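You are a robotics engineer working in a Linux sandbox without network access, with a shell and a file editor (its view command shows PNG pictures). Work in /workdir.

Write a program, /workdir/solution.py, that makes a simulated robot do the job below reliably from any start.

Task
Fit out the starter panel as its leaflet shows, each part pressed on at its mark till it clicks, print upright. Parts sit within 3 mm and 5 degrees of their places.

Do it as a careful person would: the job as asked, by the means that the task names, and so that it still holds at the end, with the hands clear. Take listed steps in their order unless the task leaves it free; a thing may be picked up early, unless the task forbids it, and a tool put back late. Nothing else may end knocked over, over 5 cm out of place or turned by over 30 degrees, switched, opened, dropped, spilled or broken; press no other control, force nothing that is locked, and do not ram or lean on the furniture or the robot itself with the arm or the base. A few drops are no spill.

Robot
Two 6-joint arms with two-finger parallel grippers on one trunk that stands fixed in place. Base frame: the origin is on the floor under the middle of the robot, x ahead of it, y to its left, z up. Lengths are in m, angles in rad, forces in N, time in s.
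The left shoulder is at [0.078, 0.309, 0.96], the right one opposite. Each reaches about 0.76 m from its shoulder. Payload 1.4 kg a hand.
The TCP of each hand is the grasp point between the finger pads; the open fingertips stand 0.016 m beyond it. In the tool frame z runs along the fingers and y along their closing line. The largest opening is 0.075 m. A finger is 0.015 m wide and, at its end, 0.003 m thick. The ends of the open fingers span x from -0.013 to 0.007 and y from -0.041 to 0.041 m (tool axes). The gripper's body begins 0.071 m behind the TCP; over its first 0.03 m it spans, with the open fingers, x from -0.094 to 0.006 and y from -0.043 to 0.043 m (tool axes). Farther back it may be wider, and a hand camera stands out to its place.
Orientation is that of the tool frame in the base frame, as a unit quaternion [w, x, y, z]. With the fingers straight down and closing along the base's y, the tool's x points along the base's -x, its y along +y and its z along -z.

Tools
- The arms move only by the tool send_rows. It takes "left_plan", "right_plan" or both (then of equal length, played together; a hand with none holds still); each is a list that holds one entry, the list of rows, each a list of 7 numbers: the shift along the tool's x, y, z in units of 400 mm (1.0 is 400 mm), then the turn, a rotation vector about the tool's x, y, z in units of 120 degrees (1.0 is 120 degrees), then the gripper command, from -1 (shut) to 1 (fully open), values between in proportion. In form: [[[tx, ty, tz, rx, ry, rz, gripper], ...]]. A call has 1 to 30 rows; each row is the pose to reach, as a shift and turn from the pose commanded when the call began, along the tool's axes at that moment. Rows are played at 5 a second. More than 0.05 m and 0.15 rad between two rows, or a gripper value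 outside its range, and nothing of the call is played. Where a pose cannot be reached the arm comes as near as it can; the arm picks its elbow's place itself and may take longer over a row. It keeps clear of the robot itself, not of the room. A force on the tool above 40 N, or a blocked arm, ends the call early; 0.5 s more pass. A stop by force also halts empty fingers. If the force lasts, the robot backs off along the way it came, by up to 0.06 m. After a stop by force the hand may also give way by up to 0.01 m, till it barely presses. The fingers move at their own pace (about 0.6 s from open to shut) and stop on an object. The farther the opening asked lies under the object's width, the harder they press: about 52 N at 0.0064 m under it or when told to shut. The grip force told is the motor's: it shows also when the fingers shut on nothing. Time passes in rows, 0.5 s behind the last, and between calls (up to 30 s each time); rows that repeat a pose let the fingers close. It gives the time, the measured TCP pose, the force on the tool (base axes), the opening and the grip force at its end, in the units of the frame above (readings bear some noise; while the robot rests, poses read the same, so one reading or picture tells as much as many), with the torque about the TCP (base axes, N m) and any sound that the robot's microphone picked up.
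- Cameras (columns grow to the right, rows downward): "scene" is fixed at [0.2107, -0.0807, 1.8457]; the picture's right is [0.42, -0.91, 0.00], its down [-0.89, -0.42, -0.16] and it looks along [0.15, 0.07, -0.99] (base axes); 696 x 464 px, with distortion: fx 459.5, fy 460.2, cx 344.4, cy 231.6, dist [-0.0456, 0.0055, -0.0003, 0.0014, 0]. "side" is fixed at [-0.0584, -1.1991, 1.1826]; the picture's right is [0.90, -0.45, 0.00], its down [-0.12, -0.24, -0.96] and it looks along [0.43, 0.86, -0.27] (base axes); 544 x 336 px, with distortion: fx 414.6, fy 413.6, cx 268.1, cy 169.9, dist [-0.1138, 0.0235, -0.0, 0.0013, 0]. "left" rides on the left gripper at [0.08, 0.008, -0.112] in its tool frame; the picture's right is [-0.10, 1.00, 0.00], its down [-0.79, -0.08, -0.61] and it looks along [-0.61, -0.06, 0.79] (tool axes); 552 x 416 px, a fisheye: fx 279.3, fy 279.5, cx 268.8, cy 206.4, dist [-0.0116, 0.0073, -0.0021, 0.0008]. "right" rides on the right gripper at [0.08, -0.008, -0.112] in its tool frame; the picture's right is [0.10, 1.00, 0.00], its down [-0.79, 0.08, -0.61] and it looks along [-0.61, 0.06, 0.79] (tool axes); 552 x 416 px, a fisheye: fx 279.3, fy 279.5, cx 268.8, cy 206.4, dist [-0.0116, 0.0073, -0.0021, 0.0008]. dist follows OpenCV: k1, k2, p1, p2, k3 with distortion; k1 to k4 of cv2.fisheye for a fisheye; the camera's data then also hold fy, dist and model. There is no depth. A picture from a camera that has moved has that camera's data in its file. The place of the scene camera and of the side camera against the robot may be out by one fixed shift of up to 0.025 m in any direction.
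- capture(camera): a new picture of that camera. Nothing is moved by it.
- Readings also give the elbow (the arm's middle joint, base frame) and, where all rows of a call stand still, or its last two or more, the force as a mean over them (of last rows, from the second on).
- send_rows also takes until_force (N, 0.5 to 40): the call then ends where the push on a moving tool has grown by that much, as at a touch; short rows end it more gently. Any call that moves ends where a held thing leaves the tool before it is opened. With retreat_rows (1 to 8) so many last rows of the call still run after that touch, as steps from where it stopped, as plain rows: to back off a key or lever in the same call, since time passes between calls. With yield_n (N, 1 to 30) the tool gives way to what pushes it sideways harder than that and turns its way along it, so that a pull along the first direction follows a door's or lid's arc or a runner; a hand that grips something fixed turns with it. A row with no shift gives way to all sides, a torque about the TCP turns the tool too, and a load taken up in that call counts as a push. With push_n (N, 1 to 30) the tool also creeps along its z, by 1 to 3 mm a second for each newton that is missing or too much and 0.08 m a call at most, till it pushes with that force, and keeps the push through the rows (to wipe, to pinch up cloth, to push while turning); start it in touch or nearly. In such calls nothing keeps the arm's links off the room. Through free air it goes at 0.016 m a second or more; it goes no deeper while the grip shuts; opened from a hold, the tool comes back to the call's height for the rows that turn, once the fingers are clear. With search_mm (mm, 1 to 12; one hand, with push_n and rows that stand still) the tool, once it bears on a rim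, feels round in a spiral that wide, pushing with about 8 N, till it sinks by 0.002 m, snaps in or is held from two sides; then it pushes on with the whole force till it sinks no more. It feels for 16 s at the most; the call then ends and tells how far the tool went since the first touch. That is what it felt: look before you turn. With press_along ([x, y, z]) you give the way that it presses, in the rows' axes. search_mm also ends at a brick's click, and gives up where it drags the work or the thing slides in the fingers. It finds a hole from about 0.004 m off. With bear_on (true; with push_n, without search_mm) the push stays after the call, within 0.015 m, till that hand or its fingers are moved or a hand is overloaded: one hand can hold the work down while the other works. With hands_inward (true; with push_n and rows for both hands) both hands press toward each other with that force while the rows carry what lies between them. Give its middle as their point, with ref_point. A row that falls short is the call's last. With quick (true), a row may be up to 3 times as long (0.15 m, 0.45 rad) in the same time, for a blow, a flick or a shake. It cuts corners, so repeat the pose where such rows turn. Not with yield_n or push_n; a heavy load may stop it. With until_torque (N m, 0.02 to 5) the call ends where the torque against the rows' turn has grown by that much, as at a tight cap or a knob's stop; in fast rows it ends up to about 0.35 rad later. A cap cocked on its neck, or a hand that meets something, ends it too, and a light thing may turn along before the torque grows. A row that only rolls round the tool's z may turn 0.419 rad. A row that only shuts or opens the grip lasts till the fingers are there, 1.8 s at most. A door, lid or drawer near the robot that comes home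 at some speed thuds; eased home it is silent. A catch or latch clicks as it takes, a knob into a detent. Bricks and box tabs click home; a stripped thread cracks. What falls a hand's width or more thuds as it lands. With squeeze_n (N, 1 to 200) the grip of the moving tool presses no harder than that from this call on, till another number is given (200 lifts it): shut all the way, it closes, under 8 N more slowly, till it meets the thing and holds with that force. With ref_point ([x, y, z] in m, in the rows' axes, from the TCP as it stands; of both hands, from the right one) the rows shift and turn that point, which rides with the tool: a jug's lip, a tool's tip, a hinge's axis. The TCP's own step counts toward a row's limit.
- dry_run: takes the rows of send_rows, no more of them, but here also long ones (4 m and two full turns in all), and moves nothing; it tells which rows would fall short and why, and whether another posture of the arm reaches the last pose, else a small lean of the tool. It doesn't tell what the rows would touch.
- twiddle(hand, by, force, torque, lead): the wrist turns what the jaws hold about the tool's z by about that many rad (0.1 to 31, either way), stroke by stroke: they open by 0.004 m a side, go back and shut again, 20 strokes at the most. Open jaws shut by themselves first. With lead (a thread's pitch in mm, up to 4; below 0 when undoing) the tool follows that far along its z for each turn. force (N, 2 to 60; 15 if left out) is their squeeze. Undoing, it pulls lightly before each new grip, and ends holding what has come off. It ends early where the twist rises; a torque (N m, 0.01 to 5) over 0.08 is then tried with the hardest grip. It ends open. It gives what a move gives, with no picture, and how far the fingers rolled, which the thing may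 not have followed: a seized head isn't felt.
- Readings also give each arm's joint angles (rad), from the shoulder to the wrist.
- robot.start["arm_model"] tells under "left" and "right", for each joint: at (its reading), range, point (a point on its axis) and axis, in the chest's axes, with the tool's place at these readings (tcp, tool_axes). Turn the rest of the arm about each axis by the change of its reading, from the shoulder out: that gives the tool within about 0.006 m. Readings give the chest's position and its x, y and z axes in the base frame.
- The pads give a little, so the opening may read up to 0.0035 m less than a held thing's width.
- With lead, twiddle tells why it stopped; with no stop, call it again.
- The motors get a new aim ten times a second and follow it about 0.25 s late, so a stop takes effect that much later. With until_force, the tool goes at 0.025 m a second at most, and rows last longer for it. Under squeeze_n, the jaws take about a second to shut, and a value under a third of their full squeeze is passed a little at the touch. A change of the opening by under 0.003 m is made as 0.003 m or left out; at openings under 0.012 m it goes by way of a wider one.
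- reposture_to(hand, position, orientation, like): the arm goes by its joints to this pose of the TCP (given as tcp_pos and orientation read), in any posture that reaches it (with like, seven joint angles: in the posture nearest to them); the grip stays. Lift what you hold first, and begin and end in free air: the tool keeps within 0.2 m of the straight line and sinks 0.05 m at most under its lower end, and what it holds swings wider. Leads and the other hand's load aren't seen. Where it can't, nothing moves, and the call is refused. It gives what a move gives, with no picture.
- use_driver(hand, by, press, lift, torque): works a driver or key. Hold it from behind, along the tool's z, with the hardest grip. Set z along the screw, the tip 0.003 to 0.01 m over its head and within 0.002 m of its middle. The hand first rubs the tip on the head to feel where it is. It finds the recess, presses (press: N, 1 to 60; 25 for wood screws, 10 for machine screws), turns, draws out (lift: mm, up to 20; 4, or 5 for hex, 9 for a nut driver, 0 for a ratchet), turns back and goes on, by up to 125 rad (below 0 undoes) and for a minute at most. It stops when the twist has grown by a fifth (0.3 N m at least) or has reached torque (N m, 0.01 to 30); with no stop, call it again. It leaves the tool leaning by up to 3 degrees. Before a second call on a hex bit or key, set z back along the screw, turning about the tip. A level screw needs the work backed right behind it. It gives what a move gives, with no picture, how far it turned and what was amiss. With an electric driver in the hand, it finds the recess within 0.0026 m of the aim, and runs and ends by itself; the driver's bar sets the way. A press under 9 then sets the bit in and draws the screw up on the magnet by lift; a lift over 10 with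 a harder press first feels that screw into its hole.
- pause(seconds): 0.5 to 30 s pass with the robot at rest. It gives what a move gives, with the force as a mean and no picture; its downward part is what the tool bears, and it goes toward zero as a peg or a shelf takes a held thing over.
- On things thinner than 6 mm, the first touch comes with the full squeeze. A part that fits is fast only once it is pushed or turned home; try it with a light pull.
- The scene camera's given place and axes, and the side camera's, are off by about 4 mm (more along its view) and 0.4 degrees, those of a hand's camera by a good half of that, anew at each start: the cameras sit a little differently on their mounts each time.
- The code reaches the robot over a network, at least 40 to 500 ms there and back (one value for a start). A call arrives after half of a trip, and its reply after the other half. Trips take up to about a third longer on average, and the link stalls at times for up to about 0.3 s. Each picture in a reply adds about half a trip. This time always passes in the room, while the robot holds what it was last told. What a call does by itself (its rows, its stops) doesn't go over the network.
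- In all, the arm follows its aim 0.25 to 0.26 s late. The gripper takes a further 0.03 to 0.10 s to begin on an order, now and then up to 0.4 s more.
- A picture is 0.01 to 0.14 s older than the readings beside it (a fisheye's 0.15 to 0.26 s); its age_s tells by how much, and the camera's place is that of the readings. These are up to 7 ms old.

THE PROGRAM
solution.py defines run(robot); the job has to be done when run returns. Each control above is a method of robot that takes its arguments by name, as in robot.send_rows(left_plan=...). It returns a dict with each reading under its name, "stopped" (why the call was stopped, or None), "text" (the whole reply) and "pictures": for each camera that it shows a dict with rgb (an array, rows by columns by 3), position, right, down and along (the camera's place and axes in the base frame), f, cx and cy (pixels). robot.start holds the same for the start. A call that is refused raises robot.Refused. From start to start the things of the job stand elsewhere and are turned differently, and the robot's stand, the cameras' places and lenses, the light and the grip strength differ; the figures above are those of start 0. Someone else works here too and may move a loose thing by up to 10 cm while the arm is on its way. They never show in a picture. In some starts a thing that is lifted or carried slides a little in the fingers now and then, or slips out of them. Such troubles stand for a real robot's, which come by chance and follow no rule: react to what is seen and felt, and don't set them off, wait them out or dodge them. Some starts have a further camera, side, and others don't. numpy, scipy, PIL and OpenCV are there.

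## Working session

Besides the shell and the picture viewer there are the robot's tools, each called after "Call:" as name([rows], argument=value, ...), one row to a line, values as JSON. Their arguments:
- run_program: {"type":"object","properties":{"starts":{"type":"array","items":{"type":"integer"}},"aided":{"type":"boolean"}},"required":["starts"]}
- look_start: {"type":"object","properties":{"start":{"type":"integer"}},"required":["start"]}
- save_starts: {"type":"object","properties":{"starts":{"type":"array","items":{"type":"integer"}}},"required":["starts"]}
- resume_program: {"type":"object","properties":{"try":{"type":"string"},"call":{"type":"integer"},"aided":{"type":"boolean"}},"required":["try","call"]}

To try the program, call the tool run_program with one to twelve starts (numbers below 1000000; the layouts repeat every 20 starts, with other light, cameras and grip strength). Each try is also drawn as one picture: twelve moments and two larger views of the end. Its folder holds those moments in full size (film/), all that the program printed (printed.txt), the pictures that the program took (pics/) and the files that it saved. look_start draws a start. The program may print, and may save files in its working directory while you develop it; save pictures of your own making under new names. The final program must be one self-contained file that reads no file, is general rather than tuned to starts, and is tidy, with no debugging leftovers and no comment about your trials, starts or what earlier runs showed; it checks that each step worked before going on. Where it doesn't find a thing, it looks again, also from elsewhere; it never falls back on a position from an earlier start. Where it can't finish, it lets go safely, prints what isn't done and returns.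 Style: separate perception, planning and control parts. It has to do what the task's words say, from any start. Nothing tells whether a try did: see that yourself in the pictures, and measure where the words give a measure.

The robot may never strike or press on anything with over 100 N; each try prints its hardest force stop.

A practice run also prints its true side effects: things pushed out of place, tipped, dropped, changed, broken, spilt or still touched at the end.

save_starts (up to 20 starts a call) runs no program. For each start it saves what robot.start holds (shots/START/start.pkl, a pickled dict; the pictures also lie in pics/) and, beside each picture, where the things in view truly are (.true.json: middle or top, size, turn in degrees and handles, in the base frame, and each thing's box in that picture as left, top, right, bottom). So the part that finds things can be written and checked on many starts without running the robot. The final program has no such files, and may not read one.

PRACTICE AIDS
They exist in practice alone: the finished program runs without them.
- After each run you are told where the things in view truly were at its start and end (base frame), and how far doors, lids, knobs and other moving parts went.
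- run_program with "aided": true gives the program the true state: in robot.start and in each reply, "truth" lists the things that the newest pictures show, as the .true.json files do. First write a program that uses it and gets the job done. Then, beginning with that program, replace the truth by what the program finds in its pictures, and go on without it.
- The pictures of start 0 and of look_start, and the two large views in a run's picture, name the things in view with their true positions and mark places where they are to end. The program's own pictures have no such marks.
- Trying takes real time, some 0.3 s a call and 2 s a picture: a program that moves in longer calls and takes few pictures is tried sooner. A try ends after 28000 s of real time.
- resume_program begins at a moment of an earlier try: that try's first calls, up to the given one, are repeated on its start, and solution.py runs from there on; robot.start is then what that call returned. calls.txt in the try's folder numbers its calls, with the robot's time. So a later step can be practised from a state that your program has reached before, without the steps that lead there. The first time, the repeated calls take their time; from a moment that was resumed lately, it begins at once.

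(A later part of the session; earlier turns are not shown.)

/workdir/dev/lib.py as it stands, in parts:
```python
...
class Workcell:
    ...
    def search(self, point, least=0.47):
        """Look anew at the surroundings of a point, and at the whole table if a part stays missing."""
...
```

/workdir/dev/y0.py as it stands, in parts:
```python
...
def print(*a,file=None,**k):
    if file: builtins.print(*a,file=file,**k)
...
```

Call:
run_program(starts=[300,301,303,305,306,308,310,312,313,315,317,318], aided=true)

```text
start 300: the program ran to its end; ended at 2488 s after 1253 calls; force stops 0; side effects: none; picture: runs/030_start300/film.png
truly, at the start (base frame, m): wide breaker middle [0.648, 0.147, 0.752], turned 0.0 degrees; narrow breaker middle [0.558, 0.275, 0.766], turned -90.0 degrees; narrow breaker middle [0.438, 0.275, 0.766], turned -90.0 degrees; blue timer middle [0.558, 0.218, 0.764], turned -90.0 degrees; relay socket middle [0.417, 0.317, 0.744], turned 99.0 degrees; end stop middle [0.441, -0.429, 0.732], turned -90.0 degrees; rail contactor middle [0.438, 0.135, 0.768], turned -90.0 degrees; overload relay middle [0.573, -0.23, 0.765], turned -90.0 degrees; grey terminal middle [0.325, -0.218, 0.735], turned 109.0 degrees; grey terminal middle [0.492, -0.205, 0.735], turned 113.0 degrees; grey terminal middle [0.414, -0.208, 0.735], turned 19.0 degrees; blue terminal middle [0.355, -0.363, 0.735], turned 0.0 degrees; green terminal middle [0.347, -0.292, 0.735], turned 0.0 degrees; end stop middle [0.398, -0.315, 0.745], turned -90.0 degrees; orange relay middle [0.611, -0.31, 0.739], turned -18.0 degrees; black contact block middle [0.523, -0.463, 0.736], turned -7.0 degrees
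truly, at the end (base frame, m): wide breaker middle [0.565, 0.008, 0.774], turned -90.0 degrees; narrow breaker middle [0.565, -0.046, 0.774], turned -90.0 degrees; narrow breaker middle [0.565, -0.027, 0.774], turned -89.0 degrees; blue timer middle [0.565, -0.066, 0.772], turned -90.0 degrees; relay socket middle [0.565, -0.091, 0.752], turned 89.0 degrees; end stop middle [0.421, -0.124, 0.753], turned 89.0 degrees; rail contactor middle [0.422, 0.012, 0.776], turned -90.0 degrees; overload relay middle [0.422, -0.033, 0.773], turned -90.0 degrees; grey terminal middle [0.422, -0.087, 0.758], turned -90.0 degrees; grey terminal middle [0.422, -0.062, 0.758], turned -90.0 degrees; grey terminal middle [0.421, -0.074, 0.758], turned -90.0 degrees; blue terminal middle [0.421, -0.099, 0.758], turned 89.0 degrees; green terminal middle [0.421, -0.112, 0.758], turned 90.0 degrees; end stop middle [0.565, -0.11, 0.753], turned -89.0 degrees; orange relay middle [0.566, -0.091, 0.781], turned -90.0 degrees; black contact block middle [0.422, 0.012, 0.827], turned 90.0 degrees
.......111...2... 1253 calls 56 min

start 301: the program ran to its end; ended at 1756 s after 1005 calls; force stops 0; side effects: none; picture: runs/030_start301/film.png
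truly, at the start (base frame, m): wide breaker middle [0.513, 0.182, 0.755], turned 32.0 degrees; narrow breaker middle [0.458, 0.275, 0.766], turned -90.0 degrees; narrow breaker middle [0.338, 0.275, 0.766], turned -90.0 degrees; blue timer middle [0.395, 0.335, 0.738], turned 90.0 degrees; relay socket middle [0.231, 0.028, 0.744], turned 179.0 degrees; end stop middle [0.232, -0.217, 0.734], turned 29.0 degrees; rail contactor middle [0.338, 0.135, 0.768], turned -90.0 degrees; overload relay middle [0.473, -0.23, 0.765], turned -90.0 degrees; grey terminal middle [0.226, -0.137, 0.735], turned 0.0 degrees; grey terminal middle [0.229, -0.049, 0.735], turned 21.0 degrees; grey terminal middle [0.343, -0.202, 0.735], turned -71.0 degrees; blue terminal middle [0.357, -0.435, 0.732], turned -90.0 degrees; green terminal middle [0.254, -0.391, 0.735], turned 116.0 degrees; end stop middle [0.298, -0.315, 0.745], turned -90.0 degrees; orange relay middle [0.511, -0.463, 0.73], turned 65.0 degrees; black contact block middle [0.519, -0.325, 0.745], turned 157.0 degrees
truly, at the end (base frame, m): wide breaker middle [0.465, 0.008, 0.774], turned -90.0 degrees; narrow breaker middle [0.465, -0.027, 0.774], turned -90.0 degrees; narrow breaker middle [0.465, -0.045, 0.774], turned -90.0 degrees; blue timer middle [0.465, -0.065, 0.772], turned -90.0 degrees; relay socket middle [0.465, -0.092, 0.752], turned 90.0 degrees; end stop middle [0.321, -0.125, 0.753], turned -91.0 degrees; rail contactor middle [0.321, 0.012, 0.776], turned -90.0 degrees; overload relay middle [0.322, -0.035, 0.774], turned -90.0 degrees; grey terminal middle [0.321, -0.076, 0.758], turned 89.0 degrees; grey terminal middle [0.321, -0.088, 0.758], turned 89.0 degrees; grey terminal middle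 [0.321, -0.063, 0.758], turned 90.0 degrees; blue terminal middle [0.321, -0.1, 0.758], turned -91.0 degrees; green terminal middle [0.321, -0.113, 0.758], turned -90.0 degrees; end stop middle [0.465, -0.11, 0.753], turned -90.0 degrees; orange relay middle [0.465, -0.091, 0.781], turned 90.0 degrees; black contact block middle [0.321, 0.012, 0.827], turned -90.0 degrees
..........1...... 1005 calls 42 min

start 303: the program ran to its end; ended at 1653 s after 1073 calls; force stops 0; side effects: none; picture: runs/030_start303/film.png
truly, at the start (base frame, m): wide breaker middle [0.553, 0.403, 0.752], turned 8.0 degrees; narrow breaker middle [0.458, 0.425, 0.766], turned -90.0 degrees; narrow breaker middle [0.338, 0.425, 0.766], turned -90.0 degrees; blue timer middle [0.454, 0.473, 0.74], turned 89.0 degrees; relay socket middle [0.338, 0.362, 0.744], turned -90.0 degrees; end stop middle [0.241, -0.233, 0.734], turned -145.0 degrees; rail contactor middle [0.338, 0.285, 0.768], turned -90.0 degrees; overload relay middle [0.473, -0.08, 0.765], turned -90.0 degrees; grey terminal middle [0.243, 0.005, 0.735], turned 20.0 degrees; grey terminal middle [0.37, -0.066, 0.735], turned -46.0 degrees; grey terminal middle [0.298, -0.065, 0.75], turned -90.0 degrees; blue terminal middle [0.315, -0.28, 0.733], turned -90.0 degrees; green terminal middle [0.226, 0.094, 0.735], turned 128.0 degrees; end stop middle [0.254, -0.168, 0.734], turned -87.0 degrees; orange relay middle [0.48, -0.168, 0.739], turned 165.0 degrees; black contact block middle [0.501, -0.291, 0.741], turned -45.0 degrees
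truly, at the end (base frame, m): wide breaker middle [0.465, 0.157, 0.774], turned -90.0 degrees; narrow breaker middle [0.465, 0.122, 0.774], turned -90.0 degrees; narrow breaker middle [0.465, 0.104, 0.774], turned -90.0 degrees; blue timer middle [0.466, 0.084, 0.772], turned -90.0 degrees; relay socket middle [0.465, 0.058, 0.752], turned 90.0 degrees; end stop middle [0.322, 0.026, 0.754], turned 90.0 degrees; rail contactor middle [0.322, 0.162, 0.776], turned -90.0 degrees; overload relay middle [0.322, 0.116, 0.774], turned -90.0 degrees; grey terminal middle [0.322, 0.063, 0.758], turned 90.0 degrees; grey terminal middle [0.322, 0.075, 0.758], turned 90.0 degrees; grey terminal middle [0.322, 0.087, 0.758], turned -90.0 degrees; blue terminal middle [0.321, 0.05, 0.758], turned 91.0 degrees; green terminal middle [0.321, 0.038, 0.758], turned 90.0 degrees; end stop middle [0.466, 0.039, 0.754], turned -91.0 degrees; orange relay middle [0.465, 0.058, 0.781], turned 90.0 degrees; black contact block middle [0.322, 0.162, 0.827], turned 90.0 degrees
...........1..... 1073 calls 41 min

start 305: the program ran to its end; ended at 1841 s after 1012 calls; force stops 0; side effects: none; picture: runs/030_start305/film.png
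truly, at the start (base frame, m): wide breaker middle [0.608, 0.35, 0.752], turned 0.0 degrees; narrow breaker middle [0.508, 0.375, 0.766], turned -90.0 degrees; narrow breaker middle [0.388, 0.375, 0.766], turned -90.0 degrees; blue timer middle [0.432, 0.453, 0.736], turned 66.0 degrees; relay socket middle [0.388, 0.312, 0.744], turned -90.0 degrees; end stop middle [0.348, -0.165, 0.745], turned -90.0 degrees; rail contactor middle [0.388, 0.235, 0.768], turned -90.0 degrees; overload relay middle [0.564, -0.152, 0.751], turned -4.0 degrees; grey terminal middle [0.296, -0.103, 0.735], turned 32.0 degrees; grey terminal middle [0.407, -0.083, 0.735], turned 57.0 degrees; grey terminal middle [0.272, -0.166, 0.735], turned -165.0 degrees; blue terminal middle [0.367, -0.329, 0.733], turned -90.0 degrees; green terminal middle [0.292, -0.282, 0.735], turned -87.0 degrees; end stop middle [0.432, -0.213, 0.734], turned -101.0 degrees; orange relay middle [0.564, -0.28, 0.739], turned -179.0 degrees; black contact block middle [0.466, -0.334, 0.742], turned 162.0 degrees
truly, at the end (base frame, m): wide breaker middle [0.515, 0.108, 0.774], turned -90.0 degrees; narrow breaker middle [0.515, 0.054, 0.774], turned -90.0 degrees; narrow breaker middle [0.515, 0.072, 0.774], turned -90.0 degrees; blue timer middle [0.515, 0.034, 0.772], turned -90.0 degrees; relay socket middle [0.515, 0.008, 0.752], turned -90.0 degrees; end stop middle [0.515, -0.011, 0.753], turned -90.0 degrees; rail contactor middle [0.372, 0.112, 0.776], turned -90.0 degrees; overload relay middle [0.372, 0.066, 0.773], turned -90.0 degrees; grey terminal middle [0.371, 0.038, 0.758], turned 90.0 degrees; grey terminal middle [0.372, 0.013, 0.758], turned 89.0 degrees; grey terminal middle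 [0.372, 0.025, 0.758], turned 89.0 degrees; blue terminal middle [0.372, 0.0, 0.758], turned 90.0 degrees; green terminal middle [0.371, -0.012, 0.758], turned -90.0 degrees; end stop middle [0.371, -0.024, 0.753], turned 89.0 degrees; orange relay middle [0.515, 0.009, 0.781], turned -90.0 degrees; black contact block middle [0.372, 0.112, 0.827], turned -90.0 degrees
1..1....1..1..... 1012 calls 41 min

start 306: the program ran to its end; ended at 1660 s after 1149 calls; force stops 0; side effects: none; picture: runs/030_start306/film.png
truly, at the start (base frame, m): wide breaker middle [0.582, 0.254, 0.755], turned 0.0 degrees; narrow breaker middle [0.508, 0.375, 0.766], turned -90.0 degrees; narrow breaker middle [0.388, 0.375, 0.766], turned -90.0 degrees; blue timer middle [0.458, 0.459, 0.735], turned 82.0 degrees; relay socket middle [0.388, 0.312, 0.744], turned -90.0 degrees; end stop middle [0.348, -0.165, 0.745], turned -90.0 degrees; rail contactor middle [0.388, 0.235, 0.768], turned -90.0 degrees; overload relay middle [0.523, -0.13, 0.765], turned -90.0 degrees; grey terminal middle [0.433, -0.115, 0.75], turned -90.0 degrees; grey terminal middle [0.433, -0.215, 0.75], turned -90.0 degrees; grey terminal middle [0.282, -0.142, 0.735], turned -136.0 degrees; blue terminal middle [0.284, -0.277, 0.735], turned -16.0 degrees; green terminal middle [0.433, -0.165, 0.75], turned -90.0 degrees; end stop middle [0.348, -0.215, 0.745], turned -90.0 degrees; orange relay middle [0.44, -0.329, 0.737], turned -90.0 degrees; black contact block middle [0.518, -0.371, 0.736], turned -158.0 degrees
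truly, at the end (base frame, m): wide breaker middle [0.515, 0.108, 0.774], turned -90.0 degrees; narrow breaker middle [0.515, 0.054, 0.774], turned -90.0 degrees; narrow breaker middle [0.515, 0.073, 0.774], turned -90.0 degrees; blue timer middle [0.515, 0.033, 0.772], turned -90.0 degrees; relay socket middle [0.515, 0.009, 0.752], turned -90.0 degrees; end stop middle [0.371, -0.024, 0.753], turned 90.0 degrees; rail contactor middle [0.371, 0.112, 0.776], turned -90.0 degrees; overload relay middle [0.371, 0.065, 0.773], turned -90.0 degrees; grey terminal middle [0.371, 0.036, 0.758], turned 91.0 degrees; grey terminal middle [0.371, 0.024, 0.758], turned -90.0 degrees; grey terminal middle [0.371, 0.012, 0.758], turned -90.0 degrees; blue terminal middle [0.371, 0.0, 0.758], turned -90.0 degrees; green terminal middle [0.371, -0.013, 0.758], turned 91.0 degrees; end stop middle [0.515, -0.01, 0.753], turned -90.0 degrees; orange relay middle [0.516, 0.009, 0.782], turned 90.0 degrees; black contact block middle [0.372, 0.112, 0.827], turned -90.0 degrees
................. 1149 calls 41 min

start 308: the program ran to its end; ended at 1934 s after 1007 calls; force stops 0; side effects: none; picture: runs/030_start308/film.png
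truly, at the start (base frame, m): wide breaker middle [0.551, 0.195, 0.752], turned 0.0 degrees; narrow breaker middle [0.458, 0.325, 0.766], turned -90.0 degrees; narrow breaker middle [0.338, 0.325, 0.766], turned -90.0 degrees; blue timer middle [0.458, 0.268, 0.764], turned -90.0 degrees; relay socket middle [0.267, 0.381, 0.74], turned -4.0 degrees; end stop middle [0.236, 0.015, 0.734], turned -29.0 degrees; rail contactor middle [0.384, 0.156, 0.751], turned -42.0 degrees; overload relay middle [0.47, -0.422, 0.742], turned 113.0 degrees; grey terminal middle [0.39, -0.158, 0.735], turned 175.0 degrees; grey terminal middle [0.383, -0.265, 0.75], turned -90.0 degrees; grey terminal middle [0.242, -0.265, 0.735], turned 19.0 degrees; blue terminal middle [0.383, -0.315, 0.75], turned -90.0 degrees; green terminal middle [0.383, -0.215, 0.75], turned -90.0 degrees; end stop middle [0.25, -0.171, 0.734], turned 59.0 degrees; orange relay middle [0.473, -0.325, 0.749], turned -90.0 degrees; black contact block middle [0.5, -0.175, 0.745], turned 24.0 degrees
truly, at the end (base frame, m): wide breaker middle [0.465, 0.057, 0.774], turned -90.0 degrees; narrow breaker middle [0.465, 0.003, 0.774], turned -91.0 degrees; narrow breaker middle [0.466, 0.021, 0.774], turned -90.0 degrees; blue timer middle [0.466, -0.017, 0.772], turned -90.0 degrees; relay socket middle [0.465, -0.042, 0.752], turned -90.0 degrees; end stop middle [0.321, -0.076, 0.753], turned -91.0 degrees; rail contactor middle [0.321, 0.062, 0.776], turned -90.0 degrees; overload relay middle [0.322, 0.016, 0.774], turned -90.0 degrees; grey terminal middle [0.321, -0.025, 0.758], turned -90.0 degrees; grey terminal middle [0.321, -0.013, 0.758], turned 91.0 degrees; grey terminal middle [0.321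, -0.037, 0.758], turned -89.0 degrees; blue terminal middle [0.321, -0.05, 0.758], turned 90.0 degrees; green terminal middle [0.321, -0.062, 0.758], turned -91.0 degrees; end stop middle [0.465, -0.061, 0.753], turned -90.0 degrees; orange relay middle [0.465, -0.042, 0.781], turned 90.0 degrees; black contact block middle [0.321, 0.062, 0.827], turned -90.0 degrees
2...1..1......... 1007 calls 45 min

start 310: the program ran to its end; ended at 1714 s after 1127 calls; force stops 0; side effects: none; picture: runs/030_start310/film.png
truly, at the start (base frame, m): wide breaker middle [0.596, 0.143, 0.753], turned 0.0 degrees; narrow breaker middle [0.508, 0.275, 0.766], turned -90.0 degrees; narrow breaker middle [0.388, 0.275, 0.766], turned -90.0 degrees; blue timer middle [0.505, 0.332, 0.738], turned 90.0 degrees; relay socket middle [0.393, 0.351, 0.733], turned -115.0 degrees; end stop middle [0.319, -0.392, 0.734], turned 32.0 degrees; rail contactor middle [0.388, 0.135, 0.768], turned -90.0 degrees; overload relay middle [0.523, -0.23, 0.765], turned -90.0 degrees; grey terminal middle [0.433, -0.215, 0.75], turned -90.0 degrees; grey terminal middle [0.433, -0.315, 0.75], turned -90.0 degrees; grey terminal middle [0.304, -0.204, 0.735], turned 17.0 degrees; blue terminal middle [0.418, -0.434, 0.732], turned -90.0 degrees; green terminal middle [0.284, -0.006, 0.735], turned 117.0 degrees; end stop middle [0.29, -0.325, 0.734], turned -160.0 degrees; orange relay middle [0.531, -0.456, 0.73], turned -177.0 degrees; black contact block middle [0.561, -0.371, 0.745], turned -38.0 degrees
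truly, at the end (base frame, m): wide breaker middle [0.515, 0.008, 0.774], turned -90.0 degrees; narrow breaker middle [0.515, -0.027, 0.774], turned -90.0 degrees; narrow breaker middle [0.515, -0.046, 0.774], turned -90.0 degrees; blue timer middle [0.515, -0.066, 0.772], turned -90.0 degrees; relay socket middle [0.515, -0.092, 0.752], turned 90.0 degrees; end stop middle [0.371, -0.124, 0.753], turned -90.0 degrees; rail contactor middle [0.371, 0.011, 0.776], turned -90.0 degrees; overload relay middle [0.372, -0.035, 0.773], turned -90.0 degrees; grey terminal middle [0.371, -0.075, 0.758], turned -90.0 degrees; grey terminal middle [0.371, -0.063, 0.758], turned -90.0 degrees; grey terminal middle [0.371, -0.088, 0.758], turned 90.0 degrees; blue terminal middle [0.371, -0.1, 0.758], turned -90.0 degrees; green terminal middle [0.371, -0.112, 0.758], turned 90.0 degrees; end stop middle [0.515, -0.11, 0.753], turned 90.0 degrees; orange relay middle [0.516, -0.091, 0.781], turned -91.0 degrees; black contact block middle [0.371, 0.011, 0.827], turned 90.0 degrees
1..12............ 1127 calls 42 min

start 312: the program ran to its end; ended at 1510 s after 896 calls; force stops 0; side effects: none; picture: runs/030_start312/film.png
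truly, at the start (base frame, m): wide breaker middle [0.557, 0.25, 0.752], turned -17.0 degrees; narrow breaker middle [0.458, 0.325, 0.766], turned -90.0 degrees; narrow breaker middle [0.338, 0.325, 0.766], turned -90.0 degrees; blue timer middle [0.458, 0.268, 0.764], turned -90.0 degrees; relay socket middle [0.338, 0.262, 0.744], turned -90.0 degrees; end stop middle [0.243, -0.33, 0.734], turned 142.0 degrees; rail contactor middle [0.338, 0.185, 0.768], turned -90.0 degrees; overload relay middle [0.516, -0.335, 0.751], turned 13.0 degrees; grey terminal middle [0.383, -0.165, 0.75], turned -90.0 degrees; grey terminal middle [0.383, -0.265, 0.75], turned -90.0 degrees; grey terminal middle [0.275, -0.238, 0.735], turned 10.0 degrees; blue terminal middle [0.383, -0.315, 0.75], turned -90.0 degrees; green terminal middle [0.383, -0.215, 0.75], turned -90.0 degrees; end stop middle [0.276, -0.132, 0.734], turned -88.0 degrees; orange relay middle [0.432, -0.4, 0.73], turned -170.0 degrees; black contact block middle [0.508, -0.231, 0.745], turned -50.0 degrees
truly, at the end (base frame, m): wide breaker middle [0.465, 0.057, 0.774], turned -90.0 degrees; narrow breaker middle [0.466, 0.004, 0.774], turned -90.0 degrees; narrow breaker middle [0.465, 0.021, 0.774], turned -90.0 degrees; blue timer middle [0.465, -0.016, 0.772], turned -90.0 degrees; relay socket middle [0.465, -0.042, 0.752], turned 90.0 degrees; end stop middle [0.465, -0.06, 0.753], turned -90.0 degrees; rail contactor middle [0.322, 0.062, 0.776], turned -90.0 degrees; overload relay middle [0.322, 0.017, 0.773], turned -90.0 degrees; grey terminal middle [0.321, -0.025, 0.758], turned -90.0 degrees; grey terminal middle [0.321, -0.013, 0.758], turned -89.0 degrees; grey terminal middle [0.321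, -0.037, 0.758], turned 90.0 degrees; blue terminal middle [0.322, -0.05, 0.758], turned -90.0 degrees; green terminal middle [0.321, -0.062, 0.758], turned 89.0 degrees; end stop middle [0.321, -0.075, 0.753], turned -90.0 degrees; orange relay middle [0.465, -0.041, 0.781], turned -90.0 degrees; black contact block middle [0.322, 0.062, 0.827], turned 90.0 degrees
.......1......... 896 calls 36 min

start 313: the program ran to its end; ended at 1946 s after 1136 calls; force stops 1, the hardest at 71 N; side effects: none; picture: runs/030_start313/film.png
truly, at the start (base frame, m): wide breaker middle [0.604, 0.205, 0.751], turned 0.0 degrees; narrow breaker middle [0.508, 0.275, 0.766], turned -90.0 degrees; narrow breaker middle [0.388, 0.275, 0.766], turned -90.0 degrees; blue timer middle [0.507, 0.351, 0.736], turned 88.0 degrees; relay socket middle [0.324, 0.337, 0.739], turned 84.0 degrees; end stop middle [0.283, -0.128, 0.734], turned -41.0 degrees; rail contactor middle [0.388, 0.135, 0.768], turned -90.0 degrees; overload relay middle [0.523, -0.23, 0.765], turned -90.0 degrees; grey terminal middle [0.289, -0.213, 0.735], turned 24.0 degrees; grey terminal middle [0.418, -0.201, 0.735], turned 154.0 degrees; grey terminal middle [0.348, -0.215, 0.75], turned -90.0 degrees; blue terminal middle [0.283, -0.386, 0.735], turned -167.0 degrees; green terminal middle [0.425, -0.435, 0.732], turned -90.0 degrees; end stop middle [0.29, -0.313, 0.734], turned -132.0 degrees; orange relay middle [0.527, -0.44, 0.73], turned -140.0 degrees; black contact block middle [0.569, -0.317, 0.745], turned -135.0 degrees
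truly, at the end (base frame, m): wide breaker middle [0.515, 0.009, 0.774], turned -90.0 degrees; narrow breaker middle [0.515, -0.046, 0.774], turned -89.0 degrees; narrow breaker middle [0.515, -0.027, 0.774], turned -90.0 degrees; blue timer middle [0.516, -0.067, 0.772], turned -90.0 degrees; relay socket middle [0.515, -0.091, 0.752], turned -90.0 degrees; end stop middle [0.372, -0.124, 0.754], turned 89.0 degrees; rail contactor middle [0.371, 0.012, 0.776], turned -90.0 degrees; overload relay middle [0.372, -0.034, 0.774], turned -90.0 degrees; grey terminal middle [0.371, -0.075, 0.758], turned -90.0 degrees; grey terminal middle [0.371, -0.087, 0.758], turned 90.0 degrees; grey terminal middle [0.371, -0.063, 0.758], turned 90.0 degrees; blue terminal middle [0.371, -0.1, 0.758], turned -90.0 degrees; green terminal middle [0.371, -0.112, 0.758], turned 90.0 degrees; end stop middle [0.516, -0.11, 0.754], turned -91.0 degrees; orange relay middle [0.515, -0.091, 0.781], turned 90.0 degrees; black contact block middle [0.371, 0.012, 0.827], turned -90.0 degrees
1........11.1...1 1136 calls 46 min

start 315: the program ran to its end; ended at 1816 s after 1107 calls; force stops 0; side effects: none; picture: runs/030_start315/film.png
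truly, at the start (base frame, m): wide breaker middle [0.646, 0.25, 0.753], turned 0.0 degrees; narrow breaker middle [0.558, 0.325, 0.766], turned -90.0 degrees; narrow breaker middle [0.438, 0.325, 0.766], turned -90.0 degrees; blue timer middle [0.572, 0.4, 0.737], turned 90.0 degrees; relay socket middle [0.345, 0.369, 0.74], turned 176.0 degrees; end stop middle [0.372, -0.218, 0.734], turned 163.0 degrees; rail contactor middle [0.438, 0.185, 0.768], turned -90.0 degrees; overload relay middle [0.566, -0.411, 0.742], turned 115.0 degrees; grey terminal middle [0.428, -0.26, 0.735], turned 74.0 degrees; grey terminal middle [0.348, -0.302, 0.735], turned 44.0 degrees; grey terminal middle [0.398, -0.165, 0.75], turned -90.0 degrees; blue terminal middle [0.393, -0.385, 0.732], turned -90.0 degrees; green terminal middle [0.323, -0.242, 0.735], turned -155.0 degrees; end stop middle [0.332, -0.137, 0.734], turned -12.0 degrees; orange relay middle [0.598, -0.302, 0.739], turned 139.0 degrees; black contact block middle [0.604, -0.23, 0.745], turned -102.0 degrees
truly, at the end (base frame, m): wide breaker middle [0.565, 0.058, 0.774], turned -90.0 degrees; narrow breaker middle [0.565, 0.004, 0.774], turned -90.0 degrees; narrow breaker middle [0.565, 0.022, 0.774], turned -90.0 degrees; blue timer middle [0.565, -0.016, 0.772], turned -90.0 degrees; relay socket middle [0.565, -0.042, 0.752], turned 90.0 degrees; end stop middle [0.421, -0.074, 0.753], turned -90.0 degrees; rail contactor middle [0.421, 0.062, 0.776], turned -90.0 degrees; overload relay middle [0.422, 0.017, 0.773], turned -90.0 degrees; grey terminal middle [0.421, -0.025, 0.758], turned 90.0 degrees; grey terminal middle [0.421, -0.037, 0.758], turned 89.0 degrees; grey terminal middle [0.421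, -0.012, 0.758], turned 91.0 degrees; blue terminal middle [0.421, -0.049, 0.758], turned 90.0 degrees; green terminal middle [0.421, -0.062, 0.758], turned 91.0 degrees; end stop middle [0.565, -0.061, 0.753], turned -90.0 degrees; orange relay middle [0.566, -0.042, 0.782], turned -90.0 degrees; black contact block middle [0.421, 0.062, 0.827], turned -90.0 degrees
..............1.. 1107 calls 43 min

start 317: the program ran to its end; ended at 2191 s after 1118 calls; force stops 0; side effects: none; picture: runs/030_start317/film.png
truly, at the start (base frame, m): wide breaker middle [0.557, 0.226, 0.752], turned 0.0 degrees; narrow breaker middle [0.458, 0.375, 0.766], turned -90.0 degrees; narrow breaker middle [0.338, 0.375, 0.766], turned -90.0 degrees; blue timer middle [0.471, 0.45, 0.736], turned 90.0 degrees; relay socket middle [0.338, 0.312, 0.744], turned -90.0 degrees; end stop middle [0.223, -0.005, 0.734], turned -17.0 degrees; rail contactor middle [0.338, 0.235, 0.768], turned -90.0 degrees; overload relay middle [0.473, -0.13, 0.765], turned -90.0 degrees; grey terminal middle [0.383, -0.115, 0.75], turned -90.0 degrees; grey terminal middle [0.383, -0.215, 0.75], turned -90.0 degrees; grey terminal middle [0.228, 0.099, 0.735], turned 118.0 degrees; blue terminal middle [0.233, -0.101, 0.735], turned -95.0 degrees; green terminal middle [0.242, -0.21, 0.735], turned 116.0 degrees; end stop middle [0.261, -0.288, 0.734], turned 0.0 degrees; orange relay middle [0.423, -0.352, 0.73], turned 72.0 degrees; black contact block middle [0.51, -0.204, 0.745], turned 170.0 degrees
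truly, at the end (base frame, m): wide breaker middle [0.465, 0.108, 0.774], turned -90.0 degrees; narrow breaker middle [0.465, 0.073, 0.774], turned -90.0 degrees; narrow breaker middle [0.465, 0.055, 0.774], turned -90.0 degrees; blue timer middle [0.465, 0.034, 0.772], turned -90.0 degrees; relay socket middle [0.465, 0.008, 0.752], turned 90.0 degrees; end stop middle [0.321, -0.023, 0.754], turned 90.0 degrees; rail contactor middle [0.321, 0.112, 0.776], turned -90.0 degrees; overload relay middle [0.321, 0.066, 0.773], turned -90.0 degrees; grey terminal middle [0.321, 0.037, 0.758], turned -90.0 degrees; grey terminal middle [0.321, 0.025, 0.758], turned -90.0 degrees; grey terminal middle [0.321, 0.013, 0.758], turned 89.0 degrees; blue terminal middle [0.321, 0.0, 0.758], turned 90.0 degrees; green terminal middle [0.321, -0.012, 0.758], turned 91.0 degrees; end stop middle [0.465, -0.01, 0.753], turned 90.0 degrees; orange relay middle [0.466, 0.008, 0.781], turned 90.0 degrees; black contact block middle [0.322, 0.112, 0.827], turned 90.0 degrees
11............... 1118 calls 51 min

start 318: the program ran to its end; ended at 1971 s after 1169 calls; force stops 0; side effects: none; picture: runs/030_start318/film.png
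truly, at the start (base frame, m): wide breaker middle [0.62, 0.213, 0.746], turned -97.0 degrees; narrow breaker middle [0.508, 0.275, 0.766], turned -90.0 degrees; narrow breaker middle [0.388, 0.275, 0.766], turned -90.0 degrees; blue timer middle [0.545, 0.357, 0.736], turned 93.0 degrees; relay socket middle [0.388, 0.212, 0.744], turned -90.0 degrees; end stop middle [0.33, -0.205, 0.734], turned 177.0 degrees; rail contactor middle [0.388, 0.135, 0.768], turned -90.0 degrees; overload relay middle [0.523, -0.23, 0.765], turned -90.0 degrees; grey terminal middle [0.294, -0.366, 0.735], turned -89.0 degrees; grey terminal middle [0.286, -0.078, 0.735], turned 12.0 degrees; grey terminal middle [0.283, -0.21, 0.735], turned -22.0 degrees; blue terminal middle [0.411, -0.219, 0.735], turned -37.0 degrees; green terminal middle [0.433, -0.265, 0.75], turned -90.0 degrees; end stop middle [0.396, -0.43, 0.732], turned -90.0 degrees; orange relay middle [0.489, -0.441, 0.735], turned -90.0 degrees; black contact block middle [0.544, -0.314, 0.745], turned 163.0 degrees
truly, at the end (base frame, m): wide breaker middle [0.515, 0.008, 0.774], turned -90.0 degrees; narrow breaker middle [0.515, -0.046, 0.774], turned -91.0 degrees; narrow breaker middle [0.515, -0.028, 0.774], turned -90.0 degrees; blue timer middle [0.515, -0.066, 0.772], turned -90.0 degrees; relay socket middle [0.515, -0.092, 0.752], turned -90.0 degrees; end stop middle [0.371, -0.124, 0.754], turned 89.0 degrees; rail contactor middle [0.371, 0.012, 0.776], turned -90.0 degrees; overload relay middle [0.371, -0.034, 0.773], turned -90.0 degrees; grey terminal middle [0.371, -0.063, 0.758], turned -89.0 degrees; grey terminal middle [0.371, -0.075, 0.758], turned -90.0 degrees; grey terminal middle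 [0.371, -0.088, 0.758], turned -90.0 degrees; blue terminal middle [0.371, -0.1, 0.758], turned -90.0 degrees; green terminal middle [0.371, -0.112, 0.758], turned -90.0 degrees; end stop middle [0.515, -0.11, 0.753], turned 90.0 degrees; orange relay middle [0.515, -0.091, 0.781], turned 90.0 degrees; black contact block middle [0.371, 0.012, 0.827], turned -90.0 degrees
3..11............ 1169 calls 47 min
```

```bash
cd /workdir; grep -n "SETBACK\|BLAME\|RELOCATE\|DEAD\|pop\|SILENT\|HIGHER\|thud" runs/030*/out.txt | sed 's/runs.030_start//; s/out.txt://' | cut -c1-170; grep -B14 -A8 "passed its limit" runs/030_start313/out.txt | cut -c1-220
```

```text
300/240:  SETBACK the overload relay can't be lined up with its seat
300/282:f2.3   SETBACK the right arm fell short: out of reach
300/327:  SETBACK the right arm fell short: out of reach
300/463:  SETBACK the end stop isn't where it was
300/468:  SETBACK the end stop isn't where it was
301/295:f18.8 19.1   SETBACK something is in the way of the left hand
303/333:1.9 1.4    HIGHER [ 0.   0.1 -4.7  5.1  6.  -0.7] 0.0491
303/340:  SETBACK the blue terminal has slid in the fingers
303/438:1.0    HIGHER [ 0.4  0.  -4.6  1.8  3.9 -0.9] 0.0472
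305/10:  SETBACK the left arm fell short: stopped in row 5 (left hand): the held thing left the tool; the commanded pose is now the measured one
305/84:  SETBACK the left arm fell short: stopped in row 6 (left hand): the held thing left the tool; the commanded pose is now the measured one
305/225:  SETBACK the left arm fell short: stopped in row 7 (left hand): the held thing left the tool; the commanded pose is now the measured one
305/336:f6.2 6.6 6.9 6.9 6.9 6.8 6.8 f1.1   SETBACK something is in the way of the right hand
308/4:  SETBACK the wide breaker isn't where it was
308/23:  SETBACK the left arm fell short: stopped in row 7 (left hand): the held thing left the tool; the commanded pose is now the measured one
308/109:  SETBACK the left arm fell short: stopped in row 6 (left hand): the held thing left the tool; the commanded pose is now the measured one
308/223:  SETBACK the overload relay can't be taken that way after all
310/9:  SETBACK the left arm fell short: stopped in row 15 (left hand): the held thing left the tool; the commanded pose is now the measured one
310/144:  SETBACK the right arm fell short: stopped in row 6 (right hand): the held thing left the tool; the commanded pose is now the measured one
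310/185:  SETBACK the right arm fell short: stopped in row 7 (right hand): the held thing left the tool; the commanded pose is now the measured one
310/198:f13.9 15.1   SETBACK something is in the way of the right hand
312/182:f8.4 8.6 8.4 8.3 8.3 f0.5   SETBACK something is in the way of the right hand
313/25:  SETBACK the right arm fell short: stopped in row 7 (right hand): the held thing left the tool; the commanded pose is now the measured one
313/286:  SETBACK the left arm fell short: stopped in row 20 (left hand): the held thing left the tool; the commanded pose is now the measured one
313/331:  SETBACK the right arm fell short: stopped in row 6 (right hand): the held thing left the tool; the commanded pose is now the measured one
313/412:  SETBACK the right arm fell short: stopped in row 7 (right hand): the held thing left the tool; the commanded pose is now the measured one
313/546:  SETBACK the right arm fell short: stopped in row 3 (right hand): the force on the tool passed its limit at 71 N (the readings are from after the stop); the comm
315/446:f1.8   SETBACK the contact block can't be taken that way after all
317/16:  SETBACK the left arm fell short: stopped in row 7 (left hand): the held thing left the tool; the commanded pose is now the measured one
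317/64:  SETBACK the left arm fell short: stopped in row 7 (left hand): the held thing left the tool; the commanded pose is now the measured one
318/6:f1.9   SETBACK the fingers didn't shut on the wide breaker as they should
318/14:f8.3 8.5 8.1 8.0 7.9 f1.2   SETBACK something is in the way of the left hand
318/27:  SETBACK the wide breaker has swung round in the fingers
318/131:f8.8 8.9 8.9 8.8 8.8 f1.0   SETBACK something is in the way of the left hand
318/172:  SETBACK the relay socket isn't where it was
f5.9     #1112 m0.99 e2.0      confirm duct cover 0.90 moved 0.4 0.5
f2.5 2.6     #1114 m0.97 e1.0      confirm duct cover 0.88 moved 0.8 0.1
f1.0 1.0    gap 28.9 of 29.6
f1.9     #1118 m0.98 e1.3      load ['0.98', '0.98', '0.98'] [-0.4  0.1 -0.2  0.2 -0.3 -2.4]
   then True 5.0 [ 0.   0.  21.6] z [-0.3 -0.  -1. ]
f2.8     #1121 m0.85 e1.0      load ['0.88', '0.91', '0.91'] [ 1.7 -0.   1.5  2.9 -5.6  5. ]
   goal [0. 0. 0. 0. 0. 0.] leeway inf
f1.6 1.7     #1123 m0.82 e0.8   at [-0.8 -1.5 -0.1 -3.7 -2.1 -6.8] 1.7
f1.6 1.6 0.5     #1126 m0.82 e0.4   at [-0.1 -0.3 -0.2 -8.5  2.7  0.9] 0.4
   low [  0.5  -1.4   7.6 -16.7  -1.8   0.8]
   F12 [  0.5  -1.4   7.6 -16.7  -1.8   0.8]
   F18 [  0.4  -2.    6.8 -19.1  -2.    0.2]
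   F25 [ -0.2  -2.    6.8 -17.9  -1.8   1.7]
   F31 [ -0.6  -2.    6.3 -17.   -0.3   1.9]
   !! 1131 {'heard': 'snap'} stopped in row 3 (right hand): the force on the tool passed its limit at 71 N (the readings are from after the stop); the commanded pose is now the measured one
  SETBACK the right arm fell short: stopped in row 3 (right hand): the force on the tool passed its limit at 71 N (the readings are from after the stop); the commanded pose is now the measured one
f1.3     #1135 m0.87 e1.1      confirm duct cover 0.73 moved 0.6 0.2
f2.8 END calls 1136 cpu 233
```

```bash
cd /workdir; python - <<'E'
import re,glob,collections
lv=collections.defaultdict(list)
for f in sorted(glob.glob('runs/0[123]*/out.txt')):
    run=f.split('/')[1]
    if run<'016': continue
    part=lev=None; z=None
    for line in open(f):
        m=re.search(r'STEP (\d+) (.*?) (left|right)',line)
        if m: part=m.group(2); lev=None
        m=re.search(r'  F(\d+) \[(.*)\]',line)
        if m: lev=int(m.group(1)); z=float(m.group(2).split()[2])
        m=re.search(r'!!.*limit at (\d+) N',line)
        if m: print(run,part,lev,z,m.group(1),'snap' in line)
        if "'snap'" in line and run>='026': lv[part].append((lev,z))
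for p,v in lv.items(): print(p,collections.Counter(l for l,z in v).most_common(), 'high z at F31:',[z for l,z in v if l==31 and z>4],'at F25',sum(1 for l,z in v if l==25 and z>4))
E
grep -h "limit at" runs/023*/printed.txt | cut -c1-200
```

```text
016_start57 grey terminal 18 2.9 40 True
016_start57 end stop 12 7.3 40 False
016_start65 grey terminal 18 4.5 40 True
022_start67 grey terminal 18 3.2 40 True
022_start85 blue terminal 12 6.0 40 False
026_start83 end stop None None 40 False
026_start83 end stop None None 40 False
028_start162 narrow breaker 18 2.1 40 True
028_start177 orange relay 12 0.0 40 False
030_start313 duct cover 31 6.3 71 True
narrow breaker [(18, 58), (25, 11), (12, 10), (None, 7), (31, 2)] high z at F31: [] at F25 1
overload relay [(25, 29), (18, 9), (None, 2)] high z at F31: [] at F25 1
end stop [(12, 64), (None, 10), (18, 9), (31, 1)] high z at F31: [] at F25 0
blue terminal [(18, 27), (25, 8), (None, 4), (12, 1)] high z at F31: [] at F25 0
grey terminal [(18, 90), (25, 19), (None, 11), (12, 3)] high z at F31: [] at F25 0
wide breaker [(18, 34), (25, 6), (12, 1)] high z at F31: [] at F25 0
green terminal [(18, 23), (25, 8), (12, 5), (None, 1), (31, 1)] high z at F31: [] at F25 0
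contactor [(18, 22), (25, 15), (None, 2)] high z at F31: [] at F25 0
relay socket [(25, 20), (18, 15), (12, 1)] high z at F31: [] at F25 0
timer [(18, 33), (25, 3), (12, 3)] high z at F31: [] at F25 0
contact block [(25, 21), (18, 15)] high z at F31: [] at F25 0
orange relay [(18, 25), (25, 10)] high z at F31: [] at F25 0
duct cover [(18, 18), (25, 9), (12, 7), (31, 1)] high z at F31: [6.3] at F25 1
Fitting the grey terminal: the left arm fell short: stopped in row 3 (left hand): the force on the tool passed its limit at 40 N (the readings are from after the stop); the commanded pose is now the m
Fitting the grey terminal: the left arm fell short: stopped in row 3 (left hand): the force on the tool passed its limit at 40 N (the readings are from after the stop); the commanded pose is now the m
```

```bash
cd /workdir; python - <<'E'
import re,glob,collections
for f in sorted(glob.glob('runs/0[23]*/out.txt')):
    run=f.split('/')[1]
    if run<'022': continue
    part=None; s=''
    for line in open(f):
        m=re.search(r'STEP (\d+) (.*?) (left|right)',line)
        if m: part=m.group(2)
        if part!='duct cover': continue
        m=re.search(r'  F(\d+) \[(.*)\]',line)
        if m: v=[float(x) for x in m.group(2).split()]; s+=(' |' if m.group(1)=='12' else '')+' %.0f/%.1f'%(v[1],v[2])
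        if "'snap'" in line: s+=' *'
    if s: print(run[:3],run[9:],s)
E
```

```text
022 61  | 0/6.7 -1/0.3 * -1/-1.3
022 62  | -1/8.3 -0/1.6 0/-0.1 * -0/-1.2
022 64  | -1/6.7 -1/-0.1 * -1/-1.8
022 66  | -1/5.7 -0/-0.2 -0/-1.2 * -1/-3.1
022 67  | -0/8.7 -0/1.2 0/0.3 * -0/-0.5
022 69  | 0/8.3 -1/-0.2 -2/-1.9 * -2/-3.4
022 70  | -0/7.3 -1/-0.4 -0/-2.2 * -1/-3.6
022 72  | -0/7.5 -1/1.2 * -1/0.0
022 76  | 3/8.0 3/6.3 2/5.0 1/4.2 | 3/12.3 -1/-0.7 -2/-1.8 -2/-3.4 | -1/1.9 -1/-1.5 * -1/-2.9
022 83  | 0/6.5 1/0.1 * 1/-1.9
022 85  | -1/7.7 -0/0.7 0/-0.1 * -1/-1.5
022 88  | -1/8.4 * -0/-0.3
025 136  | -0/2.2 -0/-1.0 0/-1.7 * -1/-3.6
027 140  | 1/4.1 * 1/-1.9
027 145  | 0/6.9 0/5.1 0/4.7 * -1/2.6
027 150  | 1/8.0 1/5.5 1/4.7 -0/3.5 | 0/7.8 -0/-0.7 * -2/-2.5
027 153  | 0/7.5 -0/-0.7 * -0/-2.1
027 155  | 3/7.8 3/6.3 4/6.6 2/5.3 | 2/8.3 3/5.6 2/5.4 1/4.2 | 2/9.6 -1/-0.2 * -0/-1.3
027 156  | 3/7.9 3/6.2 3/6.0 2/4.5 | 1/2.7 * -0/-2.0
027 158  | 1/7.9 1/0.4 1/-0.2 * 1/-1.5
027 160  | 2/8.2 * 0/-1.3
027 163  | 1/6.2 -0/-1.6 * 0/-3.1
027 166  | 0/7.8 -0/-1.1 * 0/-2.1
027 175  | 1/6.9 * 0/-0.8
027 176  | 2/9.9 * -0/-1.1
028 162  | -1/5.2 -1/-0.6 -1/-1.2 * -1/-2.3
028 164  | -1/7.5 -1/0.3 -1/0.1 * -1/-1.3
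028 167  | -1/7.1 -1/-0.0 * -0/-1.3
028 169  | -1/4.7 * -1/-1.9
028 171  | -1/3.2 -1/1.0 -0/0.9 * -0/-0.2
028 174  | -0/8.7 -1/0.0 * -1/-1.3
028 179  | -1/6.2 0/-0.1 1/-0.7 * 0/-1.7
028 180  | -0/6.3 0/0.3 * 1/-0.7
028 186  | -1/7.5 -0/0.1 * -0/-1.6
028 195  | -2/6.9 -2/6.2 -2/6.5 -2/5.3 | 0/1.6 * -0/-1.4
028 196  | -0/2.2 -0/-0.2 * -1/-1.2
030 300  | -0/5.9 1/-0.2 1/-0.7 * 2/-1.3
030 301  | -1/1.5 -2/-1.3 * -3/-2.4
030 303  | -1/6.8 -0/-0.8 * -1/-2.9
030 305  | -1/6.1 0/-0.5 0/-1.5 * -1/-2.8
030 306  | 0/7.6 -1/-1.1 * -1/-2.1
030 308  | -0/6.0 -0/0.4 * -0/-0.7
030 310  | -1/1.4 -2/-1.5 * -2/-2.2
030 312  | -1/6.5 -1/0.8 -1/0.7 * -1/-0.3
030 313  | -1/7.6 -2/6.8 -2/6.8 -2/6.3 *
030 315  | 0/5.5 -0/-0.5 * -0/-1.7
030 317  | -0/6.5 0/-0.6 * -0/-1.7
030 318  | -1/6.7 -0/-0.6 * -0/-1.6
```

```bash
cd /workdir; for p in 301:295 305:336 310:198 312:182 318:14 318:131; do s=${p%:*}; n=${p#*:}; sed -n $((n-3)),${n}p runs/030_start$s/out.txt | sed 's/cpu.*//' | cut -c1-170; done; sed -n 228,241p runs/030_start300/out.txt | cut -c1-170;  sed -n 322,342p runs/030_start303/out.txt | cut -c1-170; sed -n 22,28p runs/030_start318/out.txt | cut -c1-250
```

```text
   then True 4.0 [ 38.1 -72.    0.4] z [ 0.1 -0.  -1. ]
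f6.8     #675 m0.87 e2.3      load ['0.74', '0.74', '0.74'] [-0.1  0.  -0.3  2.  11.2  2.9]
   goal [-0.2  0.   0.   0.   0.   0. ] leeway 0.1
f18.8 19.1   SETBACK something is in the way of the left hand
STEP 11 blue terminal right down cost 17.5 at [379.9 -76.5  -3.9] up [-1.  -0.2  0.1] z [ 0.   0.7 -0.7] pad [-5.9  0.  21.1] y [ 0. -1.  0.] # 695 
f0.9 f1.3     #700 m0.68 e1.7      confirm blue terminal 0.75 moved 2.4 0.8
f1.6 1.6     #702 m0.74 e0.9      confirm blue terminal 0.81 moved 0.4 0.6
f6.2 6.6 6.9 6.9 6.9 6.8 6.8 f1.1   SETBACK something is in the way of the right hand
f0.4     #490 m0.81 e0.8      load ['0.82', '0.82', '0.85'] [ 0.3  0.5 -0.5  3.5 14.1 -1.4]
   then False 8.3 [210.  -15.   -7.8] z [-0.6  0.  -0.8]
f4.7     #493 m0.77 e1.9      load ['0.73', '0.80', '0.79'] [ 1.1 -0.1 -2.   3.  -0.9  0.2]
f13.9 15.1   SETBACK something is in the way of the right hand
f0.5     #398 m0.57 e0.4      confirm overload relay 0.80 moved 3.9 4.6
STEP 7 overload relay right press cost 5.7 at [ 318.  -109.4   28.5] up [-0. -0.  1.] z [-0.1  0.1 -1. ] pad [12.9  0.  58.9] y [ 0. -1. -0.] # 398 
f2.0     #401 m0.70 e1.1      confirm overload relay 0.80 moved 0.4 0.3
f8.4 8.6 8.4 8.3 8.3 f0.5   SETBACK something is in the way of the right hand
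STEP 0 wide breaker left down cost 21.1 at [-263.9  178.6   10.2] up [ 1. -0. -0.] z [ 0.1  0.5 -0.9] pad [22.  35.5 23. ] y [-0.  0. -1.] # 94 
f3.0     #96 m0.71 e1.6      confirm wide breaker 0.75 moved 1.2 0.4
f1.4 1.5     #98 m0.68 e1.6      confirm wide breaker 0.70 moved 2.0 0.6
f8.3 8.5 8.1 8.0 7.9 f1.2   SETBACK something is in the way of the left hand
STEP 3 timer left down cost 18.8 at [-408.4  102.2   -2.2] up [ 1.   0.1 -0.1] z [ 0.4  0.4 -0.8] pad [  6.4 -35.5  22.9] y [0. 0. 1.] # 359 
f1.4 f2.1     #363 m0.61 e2.7      confirm timer 0.76 moved 1.7 1.1
f1.1 1.1     #365 m0.53 e0.9      confirm timer 0.72 moved 0.7 0.2
f8.8 8.9 8.9 8.8 8.8 f1.0   SETBACK something is in the way of the left hand
STEP 7 overload relay right press cost 4.9 at [180.   80.3  29. ] up [0. 0. 1.] z [-0.4  0.  -0.9] pad [ 0.   0.  58.9] y [0. 1. 0.] # 574 cpu 60 min 25
f0.3 f4.7     #578 m0.88 e1.3      confirm overload relay 0.84 moved 0.9 1.5
f1.2 1.1     #580 m0.86 e1.0      confirm overload relay 0.79 moved 0.3 0.3
f2.0 2.0 2.3 1.7    gap 41.6 of 42.0
f4.2     #586 m0.88 e1.8      load ['0.74', '0.75', '0.75'] [  0.2   0.2  -0.3  -3.2 -15.  -10.2]
   then True 3.7 [-16.2 -72.    0.4] z [-0.4 -0.  -0.9]
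f4.6     #588 m0.81 e1.1      load ['0.73', '0.73', '0.73'] [-0.3  0.   0.  -0.7 -4.3  1.5]
   goal [-0.3  0.   0.   0.   0.   0. ] leeway 0.5
f3.5 3.7 3.5 2.2     #592 m0.84 e0.5   at [-0.1  1.7  1.6  7.7 -3.7 -4.7] 2.4
f3.4 3.5 3.6 3.6 3.6     #597 m0.83 e0.6   at [ 3.4  0.7  1.   2.7 -0.9 -0.6] 3.6
3.6 3.4 3.4 3.3     #601 m0.83 e0.7   at [ 3.5  0.8  0.9  1.5 -1.3 -3.5] 3.7
3.6 3.7 3.7 3.7     #605 m0.83 e0.5   at [ 3.5  0.8  0.9  0.9 -1.9 -4.7] 3.8
  SETBACK the overload relay can't be lined up with its seat
f2.7     #608 m0.80 e0.7      load ['0.74', '0.74', '0.62'] [-0.1  0.   0.1 -0.2 -0.7 -0.2]
f1.8 2.0     #671 m0.84 e0.8   at [ 0.7  0.3  0.5  0.3 -2.2 -8.3] 1.0
f0.7 0.8 0.5     #674 m0.85 e0.5   at [-1.   0.2 -0.3 -3.1  3.5 14.1] 1.0
1.0 1.3 0.9 0.5     #678 m0.83 e0.4   at [-1.  -0.4 -0.4 -9.8  2.9 -3.7] 0.9
0.4     #679 m0.82 e0.3   at [ -1.   -0.6  -0.4 -10.1   2.6  -0.9] 0.9
   low [ -0.6  -0.8   5.4 -16.1   6.8   1.2]
   F12 [ -0.9  -0.8   5.4 -16.1   6.8   1.2]
   F18 [ -1.6  -0.4  -1.3 -17.9  10.    6. ]
   F25 [ -1.8  -0.4  -2.  -17.8  11.9   5.4]
   F31 [ -1.9  -0.3  -2.3 -16.3  12.6   5.9]
    #686 m0.85 e0.8   stuck [ -0.1  -0.3  -0.4 -14.4   8.8   6.7] bias 0.0
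f10.5    pull 15 rose 4.7
1.9 1.4    HIGHER [ 0.   0.1 -4.7  5.1  6.  -0.7] 0.0491
   F12 [ -0.4  -0.4  -0.4 -19.5   8.8   7.5]
   F18 [ -1.3  -0.9  -2.  -24.   14.2  12.2]
   F25 [ -1.4  -0.8  -2.  -23.9  14.   13. ]
   F31 [ -1.4  -0.7  -2.3 -22.2  15.6  12. ]
f1.5    pull 50 rose 50.7
f4.0     #699 m0.86 e1.1      load ['0.50', '0.51', '0.77'] [ -9.4  -0.4   2.2   1.1 403.1   2.3]
  SETBACK the blue terminal has slid in the fingers
f0.9     #702 m0.86 e1.5      load ['0.77', '0.77', '0.77'] [-0.1 -0.1  0.1  2.6  0.   0.1]
f1.2     #704 m0.60 e2.4      load ['0.72', '0.73', '0.76'] [-0.1  0.  -0.3  0.   2.3 -1.6]
f2.1 2.2     #120 m0.59 e0.9      confirm wide breaker 0.67 moved 0.5 0.4
f1.8 1.8    gap 47.9 of 44.6
f3.0     #124 m0.66 e1.4      load ['0.17', '0.20', '0.39', '0.78', '0.79', '0.59', '0.79', '0.79'] [   0.3   -0.1    3.4  122.3 -270.1   40.9]
   then False 15.0 [-257.    78.5   18.7] z [ 0.2  0.  -1. ]
f3.2     #126 m0.73 e1.3      load ['0.25', '0.23', '0.62'] [  -0.9    0.2    1.    -1.  -217.2  -52.3]
  SETBACK the wide breaker has swung round in the fingers
f2.3     #129 m0.79 e1.1      load ['0.64', '0.65', '0.65'] [  0.2   0.4  -0.3  -4.7  -6.4 -12.2]
```

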